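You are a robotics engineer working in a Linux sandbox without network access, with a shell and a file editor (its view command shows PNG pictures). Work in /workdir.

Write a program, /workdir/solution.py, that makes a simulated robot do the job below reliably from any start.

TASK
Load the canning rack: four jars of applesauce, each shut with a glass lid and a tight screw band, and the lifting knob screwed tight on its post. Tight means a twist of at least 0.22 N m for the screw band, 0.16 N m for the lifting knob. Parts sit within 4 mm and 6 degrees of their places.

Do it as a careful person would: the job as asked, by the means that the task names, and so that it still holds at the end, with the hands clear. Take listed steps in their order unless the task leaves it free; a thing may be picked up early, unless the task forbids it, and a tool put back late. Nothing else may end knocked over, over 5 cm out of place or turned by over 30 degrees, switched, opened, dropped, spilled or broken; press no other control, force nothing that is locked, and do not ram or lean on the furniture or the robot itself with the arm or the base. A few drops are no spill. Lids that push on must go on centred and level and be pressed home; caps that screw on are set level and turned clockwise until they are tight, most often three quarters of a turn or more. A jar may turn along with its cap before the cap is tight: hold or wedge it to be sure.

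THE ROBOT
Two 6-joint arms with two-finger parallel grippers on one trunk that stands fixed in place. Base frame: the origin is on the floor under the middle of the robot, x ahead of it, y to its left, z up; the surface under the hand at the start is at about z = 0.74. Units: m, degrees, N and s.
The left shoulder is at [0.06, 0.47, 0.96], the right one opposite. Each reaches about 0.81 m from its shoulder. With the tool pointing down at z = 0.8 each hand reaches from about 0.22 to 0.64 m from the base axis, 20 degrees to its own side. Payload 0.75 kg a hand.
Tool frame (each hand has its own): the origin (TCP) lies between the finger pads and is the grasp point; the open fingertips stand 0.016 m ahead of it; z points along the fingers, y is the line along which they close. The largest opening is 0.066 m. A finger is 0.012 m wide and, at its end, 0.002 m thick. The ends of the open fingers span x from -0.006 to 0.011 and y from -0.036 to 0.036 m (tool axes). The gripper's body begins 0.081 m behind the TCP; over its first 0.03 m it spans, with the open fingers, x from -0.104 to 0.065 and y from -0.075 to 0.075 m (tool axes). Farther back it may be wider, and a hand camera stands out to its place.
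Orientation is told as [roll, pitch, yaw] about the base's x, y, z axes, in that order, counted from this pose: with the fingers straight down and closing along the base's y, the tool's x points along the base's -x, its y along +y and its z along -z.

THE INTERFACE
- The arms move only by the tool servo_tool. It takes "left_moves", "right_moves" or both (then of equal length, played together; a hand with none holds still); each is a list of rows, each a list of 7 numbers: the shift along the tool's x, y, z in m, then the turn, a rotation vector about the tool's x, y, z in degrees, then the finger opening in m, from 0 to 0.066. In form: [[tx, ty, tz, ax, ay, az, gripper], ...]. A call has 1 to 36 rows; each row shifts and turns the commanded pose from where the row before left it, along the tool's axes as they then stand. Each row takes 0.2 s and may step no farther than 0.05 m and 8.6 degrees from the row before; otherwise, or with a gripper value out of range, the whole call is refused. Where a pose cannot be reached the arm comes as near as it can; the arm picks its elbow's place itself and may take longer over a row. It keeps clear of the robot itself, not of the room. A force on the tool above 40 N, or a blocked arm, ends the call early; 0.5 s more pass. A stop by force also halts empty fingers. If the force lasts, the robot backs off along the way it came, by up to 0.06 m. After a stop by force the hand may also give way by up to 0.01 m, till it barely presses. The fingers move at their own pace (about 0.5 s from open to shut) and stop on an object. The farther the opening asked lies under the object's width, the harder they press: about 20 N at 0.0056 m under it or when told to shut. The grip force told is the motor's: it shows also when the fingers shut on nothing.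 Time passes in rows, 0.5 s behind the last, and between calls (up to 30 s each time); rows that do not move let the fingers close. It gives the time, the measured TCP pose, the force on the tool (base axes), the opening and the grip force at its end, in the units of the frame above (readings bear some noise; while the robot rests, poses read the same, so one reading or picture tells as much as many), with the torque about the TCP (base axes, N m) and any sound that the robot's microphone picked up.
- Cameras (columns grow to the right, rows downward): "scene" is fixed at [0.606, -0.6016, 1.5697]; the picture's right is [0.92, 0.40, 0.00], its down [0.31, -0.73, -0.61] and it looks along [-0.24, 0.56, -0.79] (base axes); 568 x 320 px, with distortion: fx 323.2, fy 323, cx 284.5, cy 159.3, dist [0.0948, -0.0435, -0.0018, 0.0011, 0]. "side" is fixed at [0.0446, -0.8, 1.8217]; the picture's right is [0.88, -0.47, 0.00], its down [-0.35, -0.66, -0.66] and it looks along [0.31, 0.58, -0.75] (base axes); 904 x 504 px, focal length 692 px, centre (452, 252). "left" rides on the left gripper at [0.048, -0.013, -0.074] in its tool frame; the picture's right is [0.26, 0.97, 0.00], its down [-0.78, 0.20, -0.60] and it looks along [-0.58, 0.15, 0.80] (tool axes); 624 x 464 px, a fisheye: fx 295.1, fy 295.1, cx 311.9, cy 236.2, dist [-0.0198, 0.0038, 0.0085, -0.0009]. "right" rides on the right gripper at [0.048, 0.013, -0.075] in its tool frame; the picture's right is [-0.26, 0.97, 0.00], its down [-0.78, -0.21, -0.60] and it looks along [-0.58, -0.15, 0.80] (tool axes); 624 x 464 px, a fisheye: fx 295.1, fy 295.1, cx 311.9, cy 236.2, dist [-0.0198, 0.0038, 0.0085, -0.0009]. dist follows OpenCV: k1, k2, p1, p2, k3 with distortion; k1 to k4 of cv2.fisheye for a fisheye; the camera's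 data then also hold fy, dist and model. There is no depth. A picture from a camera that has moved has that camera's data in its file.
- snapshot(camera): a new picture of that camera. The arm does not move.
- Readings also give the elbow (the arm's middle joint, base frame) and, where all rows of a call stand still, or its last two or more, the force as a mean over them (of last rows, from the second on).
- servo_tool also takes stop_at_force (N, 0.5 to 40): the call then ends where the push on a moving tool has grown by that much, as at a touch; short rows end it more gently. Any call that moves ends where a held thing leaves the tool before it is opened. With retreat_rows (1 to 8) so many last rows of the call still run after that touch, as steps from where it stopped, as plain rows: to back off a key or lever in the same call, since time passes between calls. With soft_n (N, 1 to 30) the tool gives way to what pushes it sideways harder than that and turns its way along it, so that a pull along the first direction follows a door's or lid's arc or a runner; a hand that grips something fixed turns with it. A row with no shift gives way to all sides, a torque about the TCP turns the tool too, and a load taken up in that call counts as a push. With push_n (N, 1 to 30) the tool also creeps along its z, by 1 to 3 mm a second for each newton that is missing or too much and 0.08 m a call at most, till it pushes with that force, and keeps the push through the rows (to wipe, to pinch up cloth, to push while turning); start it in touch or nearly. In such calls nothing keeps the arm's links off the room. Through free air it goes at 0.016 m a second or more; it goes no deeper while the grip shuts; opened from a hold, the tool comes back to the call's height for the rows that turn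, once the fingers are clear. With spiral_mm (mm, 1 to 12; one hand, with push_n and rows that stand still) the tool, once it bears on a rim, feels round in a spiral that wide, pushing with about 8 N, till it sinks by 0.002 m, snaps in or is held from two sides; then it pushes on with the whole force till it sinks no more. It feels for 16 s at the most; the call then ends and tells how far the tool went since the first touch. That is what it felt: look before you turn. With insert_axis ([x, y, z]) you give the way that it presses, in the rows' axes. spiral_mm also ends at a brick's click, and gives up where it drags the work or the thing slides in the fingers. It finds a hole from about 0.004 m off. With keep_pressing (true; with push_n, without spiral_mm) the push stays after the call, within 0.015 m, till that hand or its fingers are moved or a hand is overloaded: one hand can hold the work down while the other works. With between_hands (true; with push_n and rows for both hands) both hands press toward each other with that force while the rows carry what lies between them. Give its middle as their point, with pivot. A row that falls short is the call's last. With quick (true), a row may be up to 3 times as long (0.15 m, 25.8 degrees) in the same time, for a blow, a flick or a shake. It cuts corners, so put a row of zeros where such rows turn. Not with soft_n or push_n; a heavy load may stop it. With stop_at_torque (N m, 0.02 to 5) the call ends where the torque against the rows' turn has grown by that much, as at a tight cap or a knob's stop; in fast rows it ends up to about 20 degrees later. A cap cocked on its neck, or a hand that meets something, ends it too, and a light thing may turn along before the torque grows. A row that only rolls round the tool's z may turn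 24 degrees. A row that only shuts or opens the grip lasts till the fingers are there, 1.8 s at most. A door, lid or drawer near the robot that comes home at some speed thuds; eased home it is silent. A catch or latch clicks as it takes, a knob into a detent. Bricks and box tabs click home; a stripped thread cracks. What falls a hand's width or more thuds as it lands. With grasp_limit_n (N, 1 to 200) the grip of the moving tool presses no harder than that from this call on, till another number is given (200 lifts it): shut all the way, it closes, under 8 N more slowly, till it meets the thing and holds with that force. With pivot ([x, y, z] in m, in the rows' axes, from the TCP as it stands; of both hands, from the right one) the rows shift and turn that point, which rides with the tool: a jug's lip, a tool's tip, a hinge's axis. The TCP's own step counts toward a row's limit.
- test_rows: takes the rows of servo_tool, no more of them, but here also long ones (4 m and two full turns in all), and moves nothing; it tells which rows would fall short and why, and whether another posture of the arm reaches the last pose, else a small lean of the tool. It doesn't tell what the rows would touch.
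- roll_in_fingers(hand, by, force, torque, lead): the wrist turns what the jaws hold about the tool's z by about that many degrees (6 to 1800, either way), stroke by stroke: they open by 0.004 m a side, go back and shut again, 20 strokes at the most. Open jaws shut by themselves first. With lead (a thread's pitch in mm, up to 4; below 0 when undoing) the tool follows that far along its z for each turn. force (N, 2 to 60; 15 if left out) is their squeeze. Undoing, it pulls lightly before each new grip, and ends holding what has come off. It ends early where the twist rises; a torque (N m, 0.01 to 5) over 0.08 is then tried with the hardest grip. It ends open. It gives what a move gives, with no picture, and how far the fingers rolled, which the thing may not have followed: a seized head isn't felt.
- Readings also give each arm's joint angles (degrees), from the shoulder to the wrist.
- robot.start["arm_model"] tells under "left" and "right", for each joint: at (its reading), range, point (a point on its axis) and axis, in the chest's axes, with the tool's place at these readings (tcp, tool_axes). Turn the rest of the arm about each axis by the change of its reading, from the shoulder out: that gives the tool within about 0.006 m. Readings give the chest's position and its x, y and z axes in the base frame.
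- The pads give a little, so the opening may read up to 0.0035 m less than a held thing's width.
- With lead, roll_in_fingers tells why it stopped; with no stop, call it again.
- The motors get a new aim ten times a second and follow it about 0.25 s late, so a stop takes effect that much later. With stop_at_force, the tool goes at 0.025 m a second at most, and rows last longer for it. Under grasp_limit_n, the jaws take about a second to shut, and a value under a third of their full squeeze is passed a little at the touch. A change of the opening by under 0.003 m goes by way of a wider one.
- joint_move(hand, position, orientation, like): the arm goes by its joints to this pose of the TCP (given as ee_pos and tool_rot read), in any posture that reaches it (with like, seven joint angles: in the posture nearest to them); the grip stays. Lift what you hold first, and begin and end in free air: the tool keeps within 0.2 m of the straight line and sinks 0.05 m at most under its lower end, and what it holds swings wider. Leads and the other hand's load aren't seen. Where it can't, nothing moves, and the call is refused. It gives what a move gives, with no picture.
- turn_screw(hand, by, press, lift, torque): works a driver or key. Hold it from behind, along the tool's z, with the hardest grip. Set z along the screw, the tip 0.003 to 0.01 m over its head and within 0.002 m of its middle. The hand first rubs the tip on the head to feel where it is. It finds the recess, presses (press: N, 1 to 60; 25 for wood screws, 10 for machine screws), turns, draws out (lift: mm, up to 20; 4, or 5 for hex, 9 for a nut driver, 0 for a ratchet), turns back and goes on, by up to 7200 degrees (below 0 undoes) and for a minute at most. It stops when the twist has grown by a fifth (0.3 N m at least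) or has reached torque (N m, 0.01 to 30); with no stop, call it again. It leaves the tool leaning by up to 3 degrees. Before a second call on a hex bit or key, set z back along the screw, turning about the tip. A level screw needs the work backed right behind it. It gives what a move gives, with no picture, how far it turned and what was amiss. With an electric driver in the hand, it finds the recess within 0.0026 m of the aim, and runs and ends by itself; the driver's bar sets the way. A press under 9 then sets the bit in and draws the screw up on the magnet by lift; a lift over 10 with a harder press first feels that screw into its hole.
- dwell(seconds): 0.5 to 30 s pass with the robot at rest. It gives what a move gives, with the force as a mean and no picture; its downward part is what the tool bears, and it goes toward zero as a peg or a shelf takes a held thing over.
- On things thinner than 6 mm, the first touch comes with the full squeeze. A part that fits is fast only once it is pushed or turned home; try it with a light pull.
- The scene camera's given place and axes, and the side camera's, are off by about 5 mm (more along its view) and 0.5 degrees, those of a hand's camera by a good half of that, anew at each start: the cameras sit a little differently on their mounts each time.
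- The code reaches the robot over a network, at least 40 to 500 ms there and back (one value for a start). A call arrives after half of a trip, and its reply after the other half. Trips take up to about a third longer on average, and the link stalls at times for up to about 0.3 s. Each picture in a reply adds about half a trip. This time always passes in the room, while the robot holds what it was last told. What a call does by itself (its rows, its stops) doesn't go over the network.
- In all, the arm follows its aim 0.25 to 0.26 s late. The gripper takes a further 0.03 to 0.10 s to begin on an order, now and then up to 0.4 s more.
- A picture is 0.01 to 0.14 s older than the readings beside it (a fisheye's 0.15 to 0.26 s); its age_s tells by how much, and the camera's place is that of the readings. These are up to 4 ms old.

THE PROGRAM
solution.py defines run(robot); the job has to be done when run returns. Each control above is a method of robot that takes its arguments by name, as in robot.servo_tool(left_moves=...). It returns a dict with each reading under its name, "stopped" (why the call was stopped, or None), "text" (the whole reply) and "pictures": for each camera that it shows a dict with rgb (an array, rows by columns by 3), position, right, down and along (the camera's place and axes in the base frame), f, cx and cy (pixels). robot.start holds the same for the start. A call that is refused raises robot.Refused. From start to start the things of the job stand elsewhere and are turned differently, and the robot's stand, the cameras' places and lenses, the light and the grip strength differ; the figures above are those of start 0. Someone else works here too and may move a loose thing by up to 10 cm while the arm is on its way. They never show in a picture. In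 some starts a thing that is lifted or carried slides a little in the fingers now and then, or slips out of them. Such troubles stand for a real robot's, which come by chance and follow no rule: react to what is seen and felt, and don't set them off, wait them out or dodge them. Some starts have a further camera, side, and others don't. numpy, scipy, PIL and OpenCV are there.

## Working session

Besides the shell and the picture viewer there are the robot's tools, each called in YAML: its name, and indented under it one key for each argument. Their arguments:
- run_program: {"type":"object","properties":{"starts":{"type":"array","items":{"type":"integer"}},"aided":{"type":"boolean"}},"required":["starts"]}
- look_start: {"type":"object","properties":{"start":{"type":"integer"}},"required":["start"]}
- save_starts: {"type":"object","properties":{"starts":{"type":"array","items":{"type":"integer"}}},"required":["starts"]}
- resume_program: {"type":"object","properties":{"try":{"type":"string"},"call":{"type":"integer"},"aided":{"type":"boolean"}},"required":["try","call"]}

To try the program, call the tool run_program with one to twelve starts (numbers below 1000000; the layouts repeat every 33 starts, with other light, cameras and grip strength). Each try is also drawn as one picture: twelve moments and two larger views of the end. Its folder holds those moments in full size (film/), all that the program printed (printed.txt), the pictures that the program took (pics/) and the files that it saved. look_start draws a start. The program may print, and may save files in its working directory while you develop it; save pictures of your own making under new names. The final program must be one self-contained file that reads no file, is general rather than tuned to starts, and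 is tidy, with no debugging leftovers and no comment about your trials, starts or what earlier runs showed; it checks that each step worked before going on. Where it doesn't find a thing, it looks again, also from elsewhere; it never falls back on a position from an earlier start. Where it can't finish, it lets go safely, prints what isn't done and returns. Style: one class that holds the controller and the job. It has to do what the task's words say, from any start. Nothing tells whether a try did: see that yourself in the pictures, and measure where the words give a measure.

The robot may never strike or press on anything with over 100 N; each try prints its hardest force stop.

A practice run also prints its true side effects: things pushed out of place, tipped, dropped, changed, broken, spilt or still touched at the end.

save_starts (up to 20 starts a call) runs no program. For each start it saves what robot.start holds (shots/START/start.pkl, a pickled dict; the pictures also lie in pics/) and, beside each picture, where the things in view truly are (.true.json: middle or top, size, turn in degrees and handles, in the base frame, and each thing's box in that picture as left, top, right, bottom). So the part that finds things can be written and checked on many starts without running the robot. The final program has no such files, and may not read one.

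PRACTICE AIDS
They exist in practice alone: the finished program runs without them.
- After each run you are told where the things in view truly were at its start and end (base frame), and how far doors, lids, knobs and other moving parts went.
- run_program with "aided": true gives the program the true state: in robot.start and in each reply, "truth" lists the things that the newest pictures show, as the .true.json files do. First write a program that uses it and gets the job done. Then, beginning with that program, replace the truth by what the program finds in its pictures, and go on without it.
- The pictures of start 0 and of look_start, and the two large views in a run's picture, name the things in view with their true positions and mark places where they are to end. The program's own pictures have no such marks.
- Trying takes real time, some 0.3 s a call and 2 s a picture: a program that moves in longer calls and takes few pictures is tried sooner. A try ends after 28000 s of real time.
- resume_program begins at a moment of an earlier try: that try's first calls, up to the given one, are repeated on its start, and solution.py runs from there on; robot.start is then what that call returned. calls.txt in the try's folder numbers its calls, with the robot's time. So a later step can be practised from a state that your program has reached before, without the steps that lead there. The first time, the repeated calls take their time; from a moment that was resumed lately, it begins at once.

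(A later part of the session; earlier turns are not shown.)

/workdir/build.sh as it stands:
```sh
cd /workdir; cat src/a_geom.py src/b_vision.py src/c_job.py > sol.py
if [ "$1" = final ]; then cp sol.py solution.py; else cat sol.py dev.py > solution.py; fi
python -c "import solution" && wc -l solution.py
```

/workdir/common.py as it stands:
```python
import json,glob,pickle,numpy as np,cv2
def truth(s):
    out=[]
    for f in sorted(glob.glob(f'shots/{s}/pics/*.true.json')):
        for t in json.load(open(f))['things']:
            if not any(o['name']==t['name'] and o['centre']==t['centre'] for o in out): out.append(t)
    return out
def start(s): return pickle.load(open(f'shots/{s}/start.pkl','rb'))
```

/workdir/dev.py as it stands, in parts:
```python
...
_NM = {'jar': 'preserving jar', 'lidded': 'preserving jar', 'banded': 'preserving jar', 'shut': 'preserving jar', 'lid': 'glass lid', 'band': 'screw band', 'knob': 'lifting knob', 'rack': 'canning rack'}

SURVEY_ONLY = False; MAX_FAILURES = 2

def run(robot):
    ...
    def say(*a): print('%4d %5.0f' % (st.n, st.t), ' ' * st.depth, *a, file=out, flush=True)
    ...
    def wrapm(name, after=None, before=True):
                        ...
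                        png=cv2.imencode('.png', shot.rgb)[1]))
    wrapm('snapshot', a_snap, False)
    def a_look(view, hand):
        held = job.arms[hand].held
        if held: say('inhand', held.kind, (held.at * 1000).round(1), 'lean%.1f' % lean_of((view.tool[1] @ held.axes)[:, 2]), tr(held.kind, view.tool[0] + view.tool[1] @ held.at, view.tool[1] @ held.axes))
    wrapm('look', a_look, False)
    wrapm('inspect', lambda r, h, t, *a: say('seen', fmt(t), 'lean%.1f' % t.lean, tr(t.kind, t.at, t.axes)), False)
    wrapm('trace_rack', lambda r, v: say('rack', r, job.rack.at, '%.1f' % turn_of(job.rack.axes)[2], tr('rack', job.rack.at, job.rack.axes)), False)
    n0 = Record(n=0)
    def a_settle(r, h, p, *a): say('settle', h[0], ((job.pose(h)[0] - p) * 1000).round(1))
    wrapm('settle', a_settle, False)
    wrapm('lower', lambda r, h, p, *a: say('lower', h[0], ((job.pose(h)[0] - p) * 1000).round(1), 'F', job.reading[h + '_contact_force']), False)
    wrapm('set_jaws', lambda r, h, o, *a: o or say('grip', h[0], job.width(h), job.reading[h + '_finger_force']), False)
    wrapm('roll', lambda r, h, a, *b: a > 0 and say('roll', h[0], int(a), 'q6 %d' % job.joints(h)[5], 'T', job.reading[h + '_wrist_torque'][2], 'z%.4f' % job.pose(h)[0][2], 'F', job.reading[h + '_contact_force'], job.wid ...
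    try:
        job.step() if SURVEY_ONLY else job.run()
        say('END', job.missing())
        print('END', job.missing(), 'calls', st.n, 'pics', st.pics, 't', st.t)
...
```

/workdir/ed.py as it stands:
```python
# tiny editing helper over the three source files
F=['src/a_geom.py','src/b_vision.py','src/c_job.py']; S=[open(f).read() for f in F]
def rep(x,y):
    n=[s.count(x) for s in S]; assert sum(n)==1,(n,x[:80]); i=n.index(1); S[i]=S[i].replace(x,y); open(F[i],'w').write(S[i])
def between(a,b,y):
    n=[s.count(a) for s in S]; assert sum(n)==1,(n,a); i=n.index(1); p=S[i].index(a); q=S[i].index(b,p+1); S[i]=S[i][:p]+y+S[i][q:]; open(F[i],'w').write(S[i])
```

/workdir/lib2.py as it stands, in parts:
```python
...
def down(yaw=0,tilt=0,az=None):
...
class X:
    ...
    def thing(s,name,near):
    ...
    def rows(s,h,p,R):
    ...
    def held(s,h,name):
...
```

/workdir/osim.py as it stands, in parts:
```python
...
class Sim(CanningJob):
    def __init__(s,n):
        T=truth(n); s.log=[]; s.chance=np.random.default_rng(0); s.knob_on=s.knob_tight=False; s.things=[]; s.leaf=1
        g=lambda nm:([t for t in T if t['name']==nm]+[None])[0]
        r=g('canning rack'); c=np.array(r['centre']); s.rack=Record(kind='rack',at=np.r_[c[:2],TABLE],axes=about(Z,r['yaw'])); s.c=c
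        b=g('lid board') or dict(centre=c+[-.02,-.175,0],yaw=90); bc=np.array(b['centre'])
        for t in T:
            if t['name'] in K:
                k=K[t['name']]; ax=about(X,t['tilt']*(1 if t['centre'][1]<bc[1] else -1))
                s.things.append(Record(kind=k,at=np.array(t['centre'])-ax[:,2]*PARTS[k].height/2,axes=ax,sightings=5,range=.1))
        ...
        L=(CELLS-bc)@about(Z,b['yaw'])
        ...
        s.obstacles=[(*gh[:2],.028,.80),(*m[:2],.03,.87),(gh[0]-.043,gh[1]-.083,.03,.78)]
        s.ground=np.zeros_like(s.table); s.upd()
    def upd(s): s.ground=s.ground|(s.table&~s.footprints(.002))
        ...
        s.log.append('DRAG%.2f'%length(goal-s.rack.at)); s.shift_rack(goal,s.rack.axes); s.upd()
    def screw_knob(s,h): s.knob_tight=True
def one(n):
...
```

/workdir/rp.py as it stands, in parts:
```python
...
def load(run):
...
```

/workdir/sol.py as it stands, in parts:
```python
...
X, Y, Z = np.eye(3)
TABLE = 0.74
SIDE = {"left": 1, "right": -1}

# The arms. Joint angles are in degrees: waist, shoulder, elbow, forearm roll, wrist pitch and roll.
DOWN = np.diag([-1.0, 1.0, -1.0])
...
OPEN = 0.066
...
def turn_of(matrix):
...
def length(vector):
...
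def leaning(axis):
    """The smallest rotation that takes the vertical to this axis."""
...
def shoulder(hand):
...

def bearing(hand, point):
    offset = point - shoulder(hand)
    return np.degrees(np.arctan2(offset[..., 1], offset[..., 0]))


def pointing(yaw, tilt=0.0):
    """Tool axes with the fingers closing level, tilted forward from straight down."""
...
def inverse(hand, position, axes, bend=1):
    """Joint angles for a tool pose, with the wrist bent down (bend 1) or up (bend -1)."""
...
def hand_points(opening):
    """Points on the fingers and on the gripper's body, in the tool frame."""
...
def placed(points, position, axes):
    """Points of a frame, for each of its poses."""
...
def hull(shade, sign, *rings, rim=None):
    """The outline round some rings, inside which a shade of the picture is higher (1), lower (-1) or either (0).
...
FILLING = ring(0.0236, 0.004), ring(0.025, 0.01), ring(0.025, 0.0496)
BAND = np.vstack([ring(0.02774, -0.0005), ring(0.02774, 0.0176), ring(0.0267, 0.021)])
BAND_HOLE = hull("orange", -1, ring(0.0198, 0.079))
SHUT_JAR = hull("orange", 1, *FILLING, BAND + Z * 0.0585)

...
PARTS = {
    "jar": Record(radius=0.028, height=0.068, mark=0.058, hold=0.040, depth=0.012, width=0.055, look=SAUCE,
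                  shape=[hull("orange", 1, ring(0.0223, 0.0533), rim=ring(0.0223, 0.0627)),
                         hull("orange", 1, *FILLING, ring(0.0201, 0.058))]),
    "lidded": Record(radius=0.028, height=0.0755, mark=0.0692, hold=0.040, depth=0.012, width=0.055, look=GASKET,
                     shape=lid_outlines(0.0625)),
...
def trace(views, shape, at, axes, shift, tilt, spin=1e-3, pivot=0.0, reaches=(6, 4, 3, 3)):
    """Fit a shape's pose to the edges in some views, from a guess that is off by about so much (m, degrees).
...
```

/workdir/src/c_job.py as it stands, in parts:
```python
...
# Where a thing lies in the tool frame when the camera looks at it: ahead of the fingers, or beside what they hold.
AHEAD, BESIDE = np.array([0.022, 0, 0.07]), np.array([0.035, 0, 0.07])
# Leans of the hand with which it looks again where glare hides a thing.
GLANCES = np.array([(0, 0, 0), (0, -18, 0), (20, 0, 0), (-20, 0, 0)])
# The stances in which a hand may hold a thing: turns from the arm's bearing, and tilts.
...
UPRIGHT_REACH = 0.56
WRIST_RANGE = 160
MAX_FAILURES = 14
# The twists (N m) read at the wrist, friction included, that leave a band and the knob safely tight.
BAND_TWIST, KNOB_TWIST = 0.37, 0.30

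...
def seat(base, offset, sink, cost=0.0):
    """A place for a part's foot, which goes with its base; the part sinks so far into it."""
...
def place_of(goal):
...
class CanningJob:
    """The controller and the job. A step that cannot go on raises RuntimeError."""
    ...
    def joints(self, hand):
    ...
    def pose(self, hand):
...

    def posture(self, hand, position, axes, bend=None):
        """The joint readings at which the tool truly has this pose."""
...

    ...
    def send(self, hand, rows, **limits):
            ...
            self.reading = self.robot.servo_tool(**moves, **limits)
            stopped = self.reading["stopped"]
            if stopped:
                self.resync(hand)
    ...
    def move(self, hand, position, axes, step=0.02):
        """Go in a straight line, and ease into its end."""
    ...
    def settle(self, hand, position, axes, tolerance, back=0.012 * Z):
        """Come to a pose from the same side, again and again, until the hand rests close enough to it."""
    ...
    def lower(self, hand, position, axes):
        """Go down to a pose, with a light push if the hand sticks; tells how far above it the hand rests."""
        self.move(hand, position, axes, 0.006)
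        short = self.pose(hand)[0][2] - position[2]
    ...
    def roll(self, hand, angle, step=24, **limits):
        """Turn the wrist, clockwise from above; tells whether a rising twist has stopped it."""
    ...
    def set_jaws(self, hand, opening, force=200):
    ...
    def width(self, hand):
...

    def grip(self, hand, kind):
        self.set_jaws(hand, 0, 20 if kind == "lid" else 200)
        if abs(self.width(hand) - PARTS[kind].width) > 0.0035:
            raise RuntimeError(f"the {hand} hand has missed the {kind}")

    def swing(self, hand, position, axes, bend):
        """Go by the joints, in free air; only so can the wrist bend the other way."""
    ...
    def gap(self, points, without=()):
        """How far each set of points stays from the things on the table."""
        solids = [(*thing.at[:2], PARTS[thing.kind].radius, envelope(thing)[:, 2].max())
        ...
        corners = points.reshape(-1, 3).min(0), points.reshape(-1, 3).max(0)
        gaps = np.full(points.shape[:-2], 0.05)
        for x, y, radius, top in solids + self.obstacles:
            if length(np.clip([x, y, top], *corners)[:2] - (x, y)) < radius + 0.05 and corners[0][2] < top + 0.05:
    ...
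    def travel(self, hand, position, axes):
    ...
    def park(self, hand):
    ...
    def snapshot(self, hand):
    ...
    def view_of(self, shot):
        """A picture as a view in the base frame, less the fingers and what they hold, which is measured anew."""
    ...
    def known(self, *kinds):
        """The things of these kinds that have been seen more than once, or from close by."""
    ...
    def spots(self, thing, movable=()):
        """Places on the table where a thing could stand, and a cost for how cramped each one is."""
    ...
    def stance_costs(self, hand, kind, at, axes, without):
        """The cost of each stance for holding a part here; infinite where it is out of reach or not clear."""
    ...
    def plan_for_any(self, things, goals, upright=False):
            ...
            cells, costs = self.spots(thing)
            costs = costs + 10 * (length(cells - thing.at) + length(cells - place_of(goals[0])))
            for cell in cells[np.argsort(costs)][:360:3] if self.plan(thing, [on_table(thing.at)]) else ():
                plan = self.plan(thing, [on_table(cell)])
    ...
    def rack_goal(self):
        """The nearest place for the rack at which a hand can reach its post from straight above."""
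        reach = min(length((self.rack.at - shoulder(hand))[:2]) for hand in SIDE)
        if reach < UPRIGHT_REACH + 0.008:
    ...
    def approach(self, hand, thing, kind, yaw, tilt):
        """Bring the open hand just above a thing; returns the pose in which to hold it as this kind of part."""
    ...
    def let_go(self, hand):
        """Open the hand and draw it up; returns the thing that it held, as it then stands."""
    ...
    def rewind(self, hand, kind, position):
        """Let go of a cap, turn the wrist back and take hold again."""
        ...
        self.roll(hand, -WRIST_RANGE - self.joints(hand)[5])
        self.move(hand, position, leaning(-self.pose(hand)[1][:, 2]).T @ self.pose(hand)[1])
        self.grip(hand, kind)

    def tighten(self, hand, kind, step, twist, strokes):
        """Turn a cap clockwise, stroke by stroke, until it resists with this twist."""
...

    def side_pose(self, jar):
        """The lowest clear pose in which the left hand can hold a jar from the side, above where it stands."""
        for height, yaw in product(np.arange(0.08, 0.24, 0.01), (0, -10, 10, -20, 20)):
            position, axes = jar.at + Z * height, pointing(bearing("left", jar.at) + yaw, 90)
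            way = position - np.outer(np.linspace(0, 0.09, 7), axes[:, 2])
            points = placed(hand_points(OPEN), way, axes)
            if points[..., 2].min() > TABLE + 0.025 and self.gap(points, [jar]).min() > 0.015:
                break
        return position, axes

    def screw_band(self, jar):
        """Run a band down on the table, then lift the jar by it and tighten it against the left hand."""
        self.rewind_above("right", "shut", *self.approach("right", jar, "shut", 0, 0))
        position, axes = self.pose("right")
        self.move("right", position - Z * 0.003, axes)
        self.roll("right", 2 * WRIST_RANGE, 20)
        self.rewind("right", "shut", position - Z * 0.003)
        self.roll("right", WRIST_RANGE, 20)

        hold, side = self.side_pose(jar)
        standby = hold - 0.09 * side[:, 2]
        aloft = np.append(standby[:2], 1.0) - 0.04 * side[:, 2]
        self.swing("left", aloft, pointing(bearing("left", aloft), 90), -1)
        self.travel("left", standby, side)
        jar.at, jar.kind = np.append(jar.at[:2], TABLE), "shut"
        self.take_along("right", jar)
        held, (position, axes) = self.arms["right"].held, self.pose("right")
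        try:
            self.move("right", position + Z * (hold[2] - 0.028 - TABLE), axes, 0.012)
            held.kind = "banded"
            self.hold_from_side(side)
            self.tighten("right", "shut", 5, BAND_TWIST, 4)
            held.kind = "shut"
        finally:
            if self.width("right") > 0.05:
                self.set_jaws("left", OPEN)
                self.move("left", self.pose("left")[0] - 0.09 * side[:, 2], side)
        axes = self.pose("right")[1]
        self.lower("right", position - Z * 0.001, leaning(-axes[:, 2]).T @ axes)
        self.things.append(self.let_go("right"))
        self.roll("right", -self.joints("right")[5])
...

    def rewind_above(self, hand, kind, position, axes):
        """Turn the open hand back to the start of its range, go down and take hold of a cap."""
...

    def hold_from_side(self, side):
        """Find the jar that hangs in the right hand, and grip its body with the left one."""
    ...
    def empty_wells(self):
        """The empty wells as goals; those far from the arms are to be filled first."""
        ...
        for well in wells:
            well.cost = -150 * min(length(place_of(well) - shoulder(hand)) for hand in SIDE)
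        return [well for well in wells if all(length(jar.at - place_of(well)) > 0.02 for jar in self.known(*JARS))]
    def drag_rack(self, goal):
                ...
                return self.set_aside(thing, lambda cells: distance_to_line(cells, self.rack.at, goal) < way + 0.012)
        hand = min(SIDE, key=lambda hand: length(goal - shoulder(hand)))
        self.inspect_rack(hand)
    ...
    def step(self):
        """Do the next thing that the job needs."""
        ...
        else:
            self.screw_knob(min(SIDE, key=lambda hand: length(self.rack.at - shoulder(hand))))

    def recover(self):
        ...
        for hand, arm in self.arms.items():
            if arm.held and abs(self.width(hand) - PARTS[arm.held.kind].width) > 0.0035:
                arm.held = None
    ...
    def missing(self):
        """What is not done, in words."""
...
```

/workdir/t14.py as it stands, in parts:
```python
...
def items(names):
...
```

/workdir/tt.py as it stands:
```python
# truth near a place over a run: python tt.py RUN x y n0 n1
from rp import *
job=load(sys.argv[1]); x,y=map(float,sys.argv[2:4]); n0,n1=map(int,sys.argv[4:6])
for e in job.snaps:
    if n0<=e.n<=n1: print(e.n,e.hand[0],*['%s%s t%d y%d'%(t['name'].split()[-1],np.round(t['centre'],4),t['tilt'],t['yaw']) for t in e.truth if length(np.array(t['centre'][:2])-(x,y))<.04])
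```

View /workdir/v/m.png

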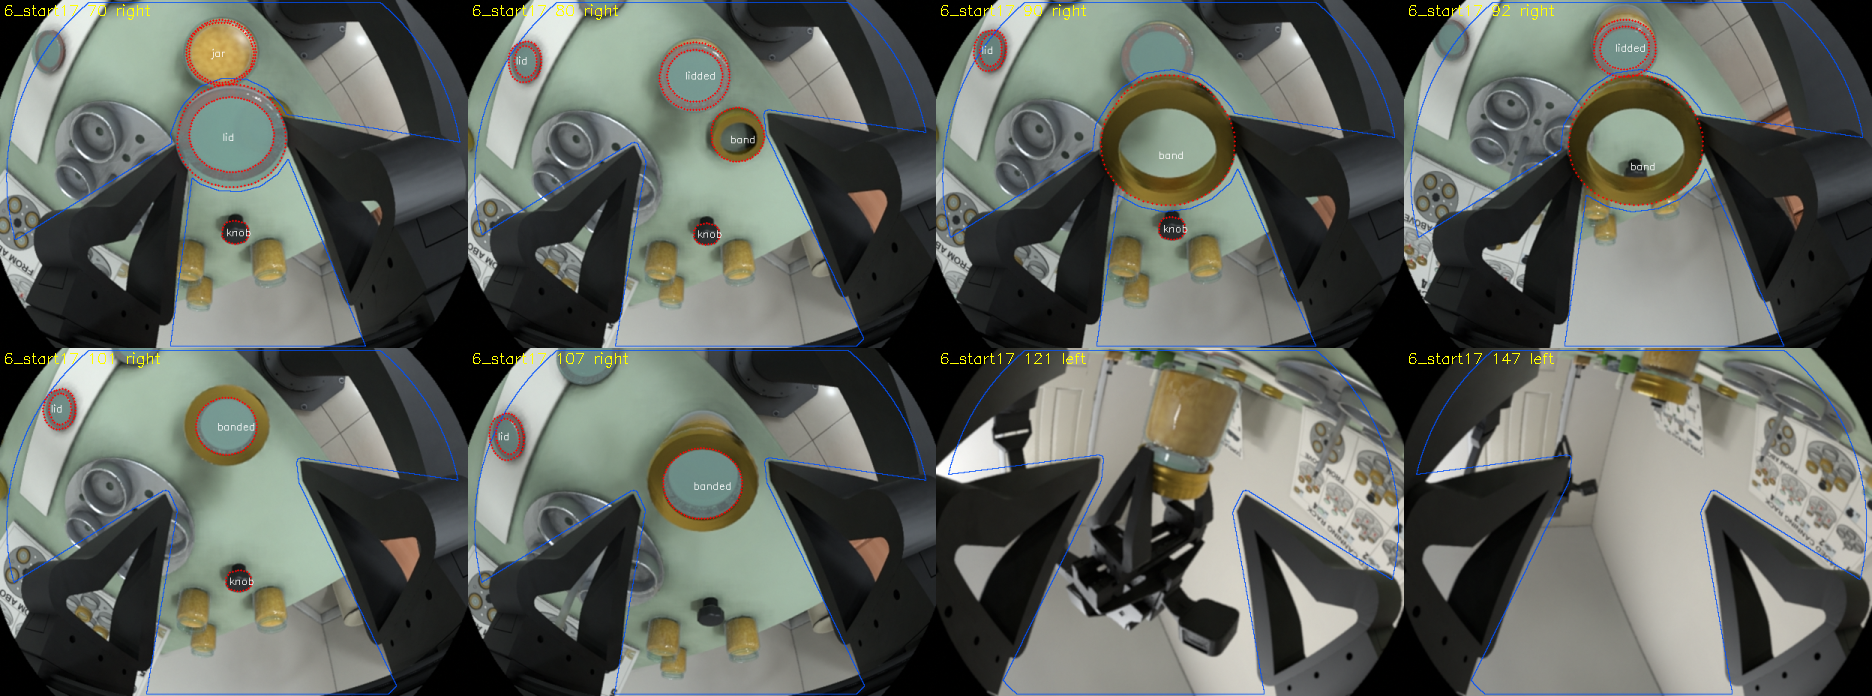

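```bash
cd /workdir
cat > exp14.py <<'E'

import re
def run(robot):
    job=CanningJob(robot); job.park('right'); out=open('o.txt','w')
    def test(p,R):
        P,A=job.arms['left'].command; rows=[]
        for q in (np.r_[p[:2],1.0],p):
            rows.append([*((q-P)@A),*turn_of(A.T@R),.066]); P,A=q,R
        t=robot.test_rows(left_moves=np.array(rows).tolist())['text']; return t
    job.park('left')
    job.swing('left',np.array([.3,.05,1.0]),pointing(-60,0),1)
    first=True
    for yaw in (-60,30,-150):
        for x in (.14,.17,.2,.23,.26,.29):
            t=test(np.array([x,.05,.70]),pointing(yaw,0)); print('V',yaw,x,t.replace('\n',' | ')[:330],file=out)
    job.swing('left',np.array([.33,.02,1.0]),pointing(-60,90),-1)
    for yaw in (-60,-80):
        for x in (.24,.26,.28,.30,.32,.34,.36,.38):
            t=test(np.array([x,.02,.74]),pointing(yaw,90)); print('H',yaw,x,t.replace('\n',' | ')[:330],file=out)
E
cat sol.py exp14.py > solution.py; sh -c 'cat src/a_geom.py src/b_vision.py src/c_job.py exp14.py > solution.py'
```

```text
(no output)
```

run_program:
  starts: [17]
  aided: true

```text
start 17: the program ran to its end; ended at 21 s after 40 calls; force stops 0; side effects: none; picture: runs/027_start17/film.png
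truly, at the start (base frame, m): canning rack middle [0.495, -0.049, 0.798], turned -89.0 degrees; preserving jar middle [0.439, 0.205, 0.774], turned -149.0 degrees; glass lid middle [0.409, -0.308, 0.746], turned 154.0 degrees; preserving jar middle [0.321, 0.19, 0.774], turned 121.0 degrees; glass lid middle [0.292, -0.169, 0.753], turned -45.0 degrees; preserving jar middle [0.536, 0.121, 0.774], turned -127.0 degrees; glass lid middle [0.404, -0.206, 0.754], turned -172.0 degrees; preserving jar middle [0.618, 0.213, 0.774], turned 115.0 degrees; glass lid middle [0.556, -0.206, 0.754], turned 91.0 degrees; screw band middle [0.282, -0.362, 0.75], turned 79.0 degrees; screw band middle [0.307, 0.034, 0.75], turned -130.0 degrees; screw band middle [0.527, -0.337, 0.75], turned -120.0 degrees; screw band middle [0.624, -0.305, 0.75], turned 37.0 degrees; lifting knob middle [0.43, 0.119, 0.757], turned -172.0 degrees; motor unit middle [0.508, -0.43, 0.8], turned -90.0 degrees; gear head middle [0.398, -0.435, 0.766], turned -90.0 degrees
truly, at the end (base frame, m): canning rack middle [0.495, -0.049, 0.798], turned -89.0 degrees; preserving jar middle [0.439, 0.205, 0.774], turned -149.0 degrees; glass lid middle [0.409, -0.308, 0.746], turned 154.0 degrees; preserving jar middle [0.321, 0.19, 0.774], turned 121.0 degrees; glass lid middle [0.292, -0.169, 0.753], turned -45.0 degrees; preserving jar middle [0.536, 0.121, 0.774], turned -127.0 degrees; glass lid middle [0.404, -0.206, 0.754], turned -172.0 degrees; preserving jar middle [0.618, 0.213, 0.774], turned 115.0 degrees; glass lid middle [0.556, -0.206, 0.754], turned 91.0 degrees; screw band middle [0.282, -0.362, 0.75], turned 79.0 degrees; screw band middle [0.307, 0.034, 0.75], turned -130.0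 degrees; screw band middle [0.527, -0.337, 0.75], turned -120.0 degrees; screw band middle [0.624, -0.305, 0.75], turned 37.0 degrees; lifting knob middle [0.43, 0.119, 0.757], turned -172.0 degrees; gear head middle [0.398, -0.435, 0.766], turned -90.0 degrees; mashing paddle middle [0.355, -0.518, 0.757], turned 110.0 degrees
```

```bash
cd /workdir; head -2 runs/027_start17/o.txt; sed -E 's/^(. -?[0-9]+ [0-9.]+).*(\(row [0-9].*degrees\)).*/\1 \2/' runs/027_start17/o.txt | cut -c1-150
```

```text
V -60 0.14 left hand would fall short: row 2 (row 2: the arm would meet the robot's body; short by 0.154 m and 0.0 degrees; no clear posture reaches the last pose from here)
V -60 0.17 left hand would fall short: row 2 (row 2: the arm would meet the robot's body; short by 0.154 m and 0.0 degrees; no clear posture reaches the last pose from here)
V -60 0.14 left hand would fall short: row 2 (row 2: the arm would meet the robot's body; short by 0.154 m and 0.0 degrees; no clear posture reaches t
V -60 0.17 left hand would fall short: row 2 (row 2: the arm would meet the robot's body; short by 0.154 m and 0.0 degrees; no clear posture reaches t
V -60 0.2 left hand would fall short: row 2 (row 2: the arm would meet the robot's body; short by 0.154 m and 0.0 degrees; no clear posture reaches th
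V -60 0.23 left hand would fall short: row 2 (row 2: the arm would meet the robot's body; short by 0.114 m and 0.0 degrees; no clear posture reaches t
V -60 0.26 every row is in reach
V -60 0.29 every row is in reach
V 30 0.14 left hand would fall short: row 2 (row 2: the arm would meet the robot's body; short by 0.153 m and 0.0 degrees; no clear posture reaches th
V 30 0.17 left hand would fall short: row 2 (row 2: the arm would meet the robot's body; short by 0.153 m and 0.0 degrees; no clear posture reaches th
V 30 0.2 left hand would fall short: row 2 (row 2: the arm would meet the robot's body; short by 0.153 m and 0.0 degrees; no clear posture reaches the
V 30 0.23 left hand would fall short: row 2 (row 2: the arm would meet the robot's body; short by 0.088 m and 0.0 degrees; another posture of the arm 
V 30 0.26 every row is in reach
V 30 0.29 every row is in reach
V -150 0.14 left hand would fall short: row 2 (row 2: the arm would meet the robot's body; short by 0.153 m and 0.0 degrees; no clear posture reaches 
V -150 0.17 left hand would fall short: row 2 (row 2: the arm would meet the robot's body; short by 0.153 m and 0.0 degrees; no clear posture reaches 
V -150 0.2 left hand would fall short: row 2 (row 2: the arm would meet the robot's body; short by 0.143 m and 0.0 degrees; no clear posture reaches t
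V -150 0.23 left hand would fall short: row 2 (row 2: the arm would meet the robot's body; short by 0.083 m and 0.0 degrees; no clear posture reaches 
V -150 0.26 left hand would fall short: row 2 (row 2: the arm would meet the robot's body; short by 0.041 m and 0.0 degrees; no clear posture reaches 
V -150 0.29 every row is in reach
H -60 0.24 left hand would fall short: row 2 (row 2: the arm would meet the robot's body; short by 0.156 m and 0.0 degrees; no clear posture reaches t
H -60 0.26 left hand would fall short: row 2 (row 2: the arm would meet the robot's body; short by 0.123 m and 0.0 degrees; no clear posture reaches t
H -60 0.28 left hand would fall short: row 2 (row 2: the arm would meet the robot's body; short by 0.118 m and 0.0 degrees; no clear posture reaches t
H -60 0.3 left hand would fall short: row 2 (row 2: the arm would meet the robot's body; short by 0.114 m and 0.0 degrees; no clear posture reaches th
H -60 0.32 left hand would fall short: row 2 (row 2: the arm would meet the robot's body; short by 0.051 m and 0.0 degrees; no clear posture reaches t
H -60 0.34 every row is in reach
H -60 0.36 every row is in reach
H -60 0.38 every row is in reach
H -80 0.24 left hand would fall short: row 2 (row 2: the arm would meet the robot's body; short by 0.126 m and 0.0 degrees; no clear posture reaches t
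H -80 0.26 left hand would fall short: row 2 (row 2: the arm would meet the robot's body; short by 0.116 m and 0.0 degrees; no clear posture reaches t
H -80 0.28 every row is in reach
H -80 0.3 every row is in reach
H -80 0.32 every row is in reach
H -80 0.34 every row is in reach
H -80 0.36 every row is in reach
H -80 0.38 every row is in reach
```

```bash
cd /workdir; python - <<'E'
from rp import *
from common import start
print([(j['range'],round(j['at'],1)) for j in start(0)['arm_model']['left']['joints']] if 'joints' in start(0)['arm_model']['left'] else start(0)['arm_model']['left'].keys())
job=load('026_start17')
for e in job.log:
    if e['kind']!='snap' and e['n'] in(119,142,143,145): 
        r=e['r']; print(e['n'],e['kind'],r['time'],list(r.keys())[:0],r['text'][:420]); k=[v for k,v in e['args'].items() if 'moves' in k]; print(np.array(k[0])[:12].round(3) if k and e['n']==142 else '')
E
```

```text
dict_keys(['at', 'range', 'point', 'axis', 'slides', 'tcp', 'tool_axes'])
119 servo_tool 268.7 [] time: 268.7
left_ee_pos: [0.2486, 0.0277, 0.8628]
left_tool_rot: [-148.5, -87.0, 82.2]
left_contact_force: [-1.4, 2.9, 6.2]
left_wrist_torque: [0.28, 0.2, 0.0]
left_grip_width: 0.0663
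left_finger_force: 0.1
left_joint angles: [67.4, 40.1, 0.0, 131.7, 1.1, -84.3, 1.3]
left_elbow: [0.151, 0.2486, 1.1522]
left hand out of reach, approached as far as the arm can: row 8 (row 8: the arm would meet the robot's body; short b

142 servo_tool 311.1 [] time: 311.1
left_ee_pos: [0.2345, 0.0756, 0.8726]
left_tool_rot: [-131.3, -88.2, 65.2]
left_contact_force: [1.0, -2.2, -3.6]
left_wrist_torque: [0.06, 0.05, 0.03]
left_grip_width: 0.0663
left_finger_force: 0.0
left_joint angles: [66.2, 35.8, 0.0, 142.7, 0.1, -89.7, 1.3]
left_elbow: [0.1512, 0.266, 1.1658]
left hand out of reach, approached as far as the arm can: row 1 (row 1: the arm would meet the robot's body; shor
[[-0.023  0.003 -0.023  0.256 -0.139 -0.225  0.066]
 [-0.02  -0.002  0.005 -0.1    0.524  0.367  0.066]
 [-0.022 -0.002  0.003 -0.052  0.007  0.026  0.066]
 [-0.022 -0.002  0.001 -0.038  0.016 -0.044  0.066]
 [-0.021 -0.002 -0.001 -0.018  0.024 -0.085  0.066]
 [-0.021 -0.001 -0.003  0.007  0.033 -0.125  0.066]
 [-0.02  -0.001 -0.005  0.037  0.041 -0.161  0.066]
 [ 0.     0.     0.     0.     0.     0.     0.066]
 [ 0.     0.     0.     0.     0.     0.     0.066]
 [ 0.002  0.001  0.003 -0.036 -0.015 -0.079  0.066]]
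143 servo_tool 316.6 [] time: 316.6
left_ee_pos: [0.2345, 0.0767, 0.8723]
left_tool_rot: [-129.2, -88.3, 63.1]
left_contact_force: [0.4, -1.8, -3.6]
left_wrist_torque: [0.08, 0.01, 0.0]
left_grip_width: 0.0663
left_finger_force: 0.1
left_joint angles: [66.1, 35.8, 0.0, 142.9, 0.1, -89.7, 1.3]
left_elbow: [0.152, 0.2658, 1.1695]
right_ee_pos: [0.2681, -0.4091, 0.9996]
right_tool_rot: [5.5, 2.2, 6.8]
right_contact_force: [1.0, 0.5, -0.5]
righ

145 servo_tool 318.5 [] time: 318.5
left_ee_pos: [0.2346, 0.0779, 0.8657]
left_tool_rot: [-135.6, -88.1, 69.6]
left_contact_force: [-1.9, 1.8, 4.5]
left_wrist_torque: [0.2, 0.1, 0.03]
left_grip_width: 0.0663
left_finger_force: 0.1
left_joint angles: [66.0, 37.7, 0.0, 142.5, -0.1, -91.5, 1.3]
left_elbow: [0.1551, 0.2608, 1.1624]
left hand out of reach, approached as far as the arm can: row 1 (row 1: the arm would meet the robot's body; short
```

```bash
cd /workdir; python - <<'E'
from common import start
print(start(0)['arm_model']['left']['range'])
from ed import *
rep('''TABLE = 0.74
''','''TABLE = 0.74
# The front edge and the top of the platform that bears the arms.
PLATFORM = 0.175, 0.833
''')
rep('''        gaps = np.full(points.shape[:-2], 0.05)
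''','''        gaps = np.minimum(np.maximum(points[..., 0] - PLATFORM[0], points[..., 2] - PLATFORM[1]).min(-1), 0.05)
''')
rep('''stays from the things on the table."""''','''stays from the platform and from the things on the table."""''')
rep('''            stopped = self.reading["stopped"]
            if stopped:''','''            stopped = self.reading["stopped"] or "out of reach" in self.reading["text"] and "a pose is out of reach"
            if stopped:''')
rep("np.array([0.035, 0, 0.07])","np.array([0.041, 0, 0.082])")
rep("(0, -18, 0), (20","(0, 18, 0), (20")
between('    def side_pose','    def rewind_above','''    def side_pose(self, jar):
        """The lowest clear pose in which the left hand can hold a jar from the side, above where it stands."""
        for height, yaw in product(np.arange(0.08, 0.24, 0.01), (0, -10, 10, -20, 20, -30)):
            position, axes = jar.at + Z * height, pointing(bearing("left", jar.at) + yaw, 90)
            way = position - np.outer(np.linspace(0, STANDOFF, 7), axes[:, 2])
            points = placed(hand_points(OPEN), way, axes)
            if (points[..., 2].min() > TABLE + 0.025 and self.gap(points, [jar]).min() > 0.015
                    and inverse("left", way[-1], axes, -1)[4] > -100):
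                break
        return position, axes

    def screw_band(self, jar):
        """Start a band on the table, then lift the jar by it and tighten it against the left hand."""
        self.rewind_above("right", "shut", *self.approach("right", jar, "shut", 0, 0))
        self.roll("right", 2 * WRIST_RANGE, 20)
        self.rewind("right", "shut", self.pose("right")[0] - Z * 0.002)
        self.roll("right", 40, 20)
        position = self.pose("right")[0]
        hold, side = self.side_pose(jar)
        standby = hold - STANDOFF * side[:, 2]
        aloft = np.append(standby[:2], 1.0) - 0.03 * side[:, 2]
        top = position + Z * (hold[2] - SIDE_HOLD - TABLE)
        try:
            self.swing("left", aloft, side, -1)
            self.travel("left", standby, side)
            self.move("right", top, self.upright("right"), 0.012)
            self.hold_from_side(self.pose("right")[0] - position + jar.at, side)
            self.tighten("right", "shut", 5, BAND_TWIST, 4)
            jar.kind, jar.at[2] = "shut", TABLE
        finally:
            if self.holds("left", "jar") and not self.holds("right", "shut"):
                self.rewind("right", "shut", top - Z * 0.002)
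            self.set_jaws("left", OPEN)
            self.travel_level("left", standby, side)
            if self.holds("right", "shut"):
                self.lower("right", position - Z * 0.002, self.upright("right"))
            self.let_go("right")
            self.roll("right", -self.joints("right")[5])
            self.travel("left", aloft, side)
            self.park("left")

'''.replace('self.travel_level','self.move'))
between('    def hold_from_side','    def screw_knob','''    def hold_from_side(self, at, side):
        """Find the jar that hangs in the right hand, and grip its body with the left one."""
        fit = trace([self.view_of(self.snapshot("left"))], [hull("orange", 1, *FILLING, BAND + Z * 0.06)], at, np.eye(3),
                    (0.004, 0.004, 0.002), 2, pivot=0.07, reaches=(20, 12, 8, 5, 3))
        if fit.score < 0.3:
            raise RuntimeError("the jar has not come up with its band")
        hold = fit.at + SIDE_HOLD * fit.axes[:, 2]
        self.settle("left", hold - 0.05 * side[:, 2], side, 0.0012, -0.012 * side[:, 2])
        self.move("left", hold, side, 0.008)
        if length(self.pose("left")[0] - hold) > 0.008:
            raise RuntimeError("the left hand does not get round the jar")
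        self.grip("left", "jar")

''')
rep('''        self.move(hand, position, leaning(-self.pose(hand)[1][:, 2]).T @ self.pose(hand)[1])
''','''        self.move(hand, position, self.upright(hand))
''')
rep('''    def posture(self''','''    def upright(self, hand):
        """The tool's axes, set to point straight down."""
        axes = self.pose(hand)[1]
        return leaning(-axes[:, 2]).T @ axes

    def posture(self''')
rep('''    def grip(self, hand, kind):
        self.set_jaws(hand, 0, 20 if kind == "lid" else 200)
        if abs(self.width(hand) - PARTS[kind].width) > 0.0035:
''','''    def holds(self, hand, kind):
        return self.arms[hand].opening == 0 and abs(self.width(hand) - PARTS[kind].width) < 0.0035

    def grip(self, hand, kind):
        self.set_jaws(hand, 0, 20 if kind == "lid" else 200)
        if not self.holds(hand, kind):
''')
rep("if arm.held and abs(self.width(hand) - PARTS[arm.held.kind].width) > 0.0035:","if arm.held and not self.holds(hand, arm.held.kind):")
rep("WRIST_RANGE = 160\n","WRIST_RANGE = 160\n# The left hand holds a hanging jar this far above its foot, and waits for it this far back.\nSIDE_HOLD, STANDOFF = 0.028, 0.09\n")
rep('''SHUT_JAR = hull("orange", 1, *FILLING, BAND + Z * 0.0585)''','''SHUT_JAR = hull("orange", 1, *FILLING, BAND + Z * 0.06)''')
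rep('''[hull("orange", 1, *FILLING, BAND + Z * 0.06)], at''','''[SHUT_JAR], at''')
s=open('dev.py').read()
s=s.replace("    n0 = Record(n=0)\n","""    def a_side(r, at, side):
        T = [t for t in st.truth if t['name'] == _NM['jar']]; t = min(T, key=lambda t: length(t['centre'] - at)) if T else None
        say('side', (job.pose('left')[0]).round(4), 'jar', t and t['centre'], 'F', job.reading['left_contact_force'], job.reading['right_contact_force'])
    wrapm('hold_from_side', a_side, False)
""")
open('dev.py','w').write(s)
E
sh build.sh; python osim.py 0 1 2 3 4 5 6 7 17 23 30
```

```text
[[-175.0, 175.0], [-104.0, 70.0], [0.0, 0.0], [2.0, 178.0], [-175.0, 175.0], [-105.0, 126.0], [-175.0, 175.0]]
1478 solution.py
0 22 leaf0.091 4s DRAG0.13 h 7
1 22 leaf0.039 4s knob>TL0 DRAG0.11 h 9
2 22 leaf0.078 5s DRAG0.09 h 9
3 22 leaf0.075 4s DRAG0.04 h 7
4 23 leaf0.036 5s knob>TR0 DRAG0.09 h 9
5 22 leaf0.060 5s DRAG0.02 h 12
6 23 leaf0.062 4s knob>TL0 DRAG0.09 h 9
7 23 leaf0.072 7s shut>RR40 shut>TR0 DRAG0.16 FAIL survey h 7
17 23 leaf0.076 6s DRAG0.05 knob>TL0 h 8
23 22 leaf0.087 5s DRAG0.08 h 9
30 22 leaf-0.036 5s DRAG0.03 h 7
```

```bash
cd /workdir; python osim.py -v 7; cat > t20.py <<'E'
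from osim import *
s=Sim(int(sys.argv[1]))
try:
    while s.missing(): s.step()
except RuntimeError as e: print(e)
print(s.rack.at,turn_of(s.rack.axes),[(t.kind,t.at.round(3)) for t in s.things],[place_of(w).round(3) for w in s.empty_wells()])
for w in s.empty_wells():
    for h in SIDE: print(h,s.stance_costs(h,'shut',place_of(w),np.eye(3),[]).min(1).round(1))
E
python t20.py 7
```

```text
7 23 leaf0.072 6s jar>TL0 lidR0 bandR0 S(0.38,-0.01,h7) shut>RR40 jar>TL10 lidR5 bandR0 S(0.38,-0.01,h7) shut>RL30 jar>TL0 lidR0 bandR0 S(0.38,-0.01,h7) shut>RR10 jar>TL35 lidR30 bandR20 S(0.39,-0.05,h7) shut>TR0 DRAG0.16 shut>RR10 FAIL survey h 7
survey
[ 0.4455354  -0.07076641  0.74      ] [  0.   0. -89.] [('shut', array([ 0.398, -0.025,  0.745])), ('shut', array([ 0.493, -0.117,  0.745])), ('shut', array([ 0.491, -0.023,  0.745])), ('shut', array([ 0.4  , -0.118,  0.745])), ('knob', array([0.454, 0.105, 0.74 ]))] []
```

```bash
cd /workdir; cat >> t20.py <<'E'
k=s.known('knob')[0]; g=seat(s.rack,Z*.111,.006)
for h in SIDE:
    print(h,length((k.at-shoulder(h))[:2]),length((s.rack.at-shoulder(h))[:2]),'take',s.stance_costs(h,'knob',k.at,np.eye(3),[k]).min(1).round(1),'put',s.stance_costs(h,'knob',place_of(g),np.eye(3),[k,s.rack]).min(1).round(1))
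cells,costs=s.spots(k); costs=costs+10*(length(cells-k.at)+length(cells-place_of(g)))
o=np.argsort(costs); ok=[i for i in range(0,len(o),3) if length((cells[o[i]]-shoulder('right'))[:2])<.56]; print(len(o),ok[:10])
E
python t20.py 7 | tail -3
```

```text
left 0.5370856542489288 0.664127888532511 take [0.  0.4 0.8 1.2 1.7 2.1 2.5 3.1 4.  4.8 5.6] put [inf inf inf inf inf 2.1 2.5 2.9 3.3 3.8 4.2]
right 0.69703730172782 0.555 take [inf inf inf inf inf inf inf 3.1 3.5 7.9 inf] put [0.  0.4 0.8 1.2 1.7 2.1 2.5 2.9 3.3 3.8 4.8]
1755 [564, 597, 603, 630, 642, 651, 660, 702, 708, 711]
```

```bash
cd /workdir; python - <<'E'
from ed import *
rep('''            costs = costs + 10 * (length(cells - thing.at) + length(cells - place_of(goals[0])))
''','''            reach = length((cells - shoulder(nearer_hand(place_of(goals[0]))))[:, :2])
            costs = costs + 10 * length(cells - thing.at) + 100 * np.clip(reach - UPRIGHT_REACH, 0, 1)
''')
rep('''def bearing(hand, point):''','''def nearer_hand(point):
    return "left" if point[1] > 0 else "right"


def bearing(hand, point):''')
rep("min(SIDE, key=lambda hand: length(goal - shoulder(hand)))","nearer_hand(goal)")
rep("min(SIDE, key=lambda hand: length(self.rack.at - shoulder(hand)))","nearer_hand(self.rack.at)")
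rep("reach = min(length((self.rack.at - shoulder(hand))[:2]) for hand in SIDE)","reach = length((self.rack.at - shoulder(nearer_hand(self.rack.at)))[:2])")
rep("-150 * min(length(place_of(well) - shoulder(hand)) for hand in SIDE)","-150 * length(place_of(well) - shoulder(nearer_hand(place_of(well))))")
s=open('osim.py').read()
s=s.replace("        s.ground=np.zeros_like","        s.obstacles+=[(x,y,.018,TABLE+min(.22,.015+1.5*(x-c[0]-.19))) for x in np.arange(c[0]+.2,c[0]+.34,.02) for y in np.arange(c[1]-.18,c[1]+.22,.02)]\n        s.ground=np.zeros_like")
open('osim.py','w').write(s)
E
sed -i 's/MAX_FAILURES = 2/MAX_FAILURES = 3/' dev.py; sh build.sh; time python osim.py
```

```text
1483 solution.py
0 22 leaf0.091 25s DRAG0.13 h 7
1 22 leaf0.042 27s knob>TL0 DRAG0.11 h 9
2 22 leaf0.078 26s DRAG0.09 h 9
3 22 leaf0.075 28s DRAG0.04 h 7
4 23 leaf0.036 34s knob>TR0 DRAG0.09 h 9
5 22 leaf0.060 27s DRAG0.02 h 12
6 23 leaf0.062 33s knob>TL0 DRAG0.09 h 9
7 24 leaf0.072 31s shut>RR40 shut>TR0 DRAG0.16 knob>TR35 h 7
8 22 leaf0.101 29s bandR5!2 DRAG0.04 h 12
9 22 leaf0.027 33s knob>TL0 DRAG0.09 h 9
10 18 leaf0.082 29s FAIL survey h 7
11 22 leaf0.079 30s DRAG0.05 h 8
12 23 leaf0.085 36s DRAG0.08 knob>TR0 h 7
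13 22 leaf0.044 36s DRAG0.03 h 9
14 23 leaf0.075 31s DRAG0.08 knob>TL10 h 7
15 23 leaf0.027 33s lidR40 knob>TL0 DRAG0.04 h 9
16 22 leaf0.066 25s DRAG0.07 h 9
17 23 leaf0.076 25s DRAG0.05 knob>TL0 h 8
18 22 leaf0.048 23s DRAG0.04 h 9
19 22 leaf0.036 25s DRAG0.04 h 9
20 22 leaf0.071 24s DRAG0.03 h 7
21 22 leaf0.101 22s shut>RR40 lidR45 DRAG0.13 h 8
22 22 leaf0.065 24s DRAG0.05 h 9
23 22 leaf0.087 25s DRAG0.08 h 9
24 23 leaf0.060 29s DRAG0.04 knob>TL0 h 9
25 22 leaf0.046 27s DRAG0.10 h 8
26 23 leaf0.099 24s DRAG0.11 knob>TR0 h 7
27 21 leaf0.087 6s  h 9
28 22 leaf0.073 28s DRAG0.07 h 12
29 23 leaf0.088 28s bandR0!5 DRAG0.08 knob>TL0 h 9
30 18 leaf0.044 30s FAIL survey h 7
31 22 leaf0.062 30s DRAG0.05 h 9
32 23 leaf0.080 31s shut>RL40 shut>RR45 bandR50 knob>TL0 DRAG0.15 h 7
real	7m56.997s
user	11m10.959s
sys	3m33.854s
```

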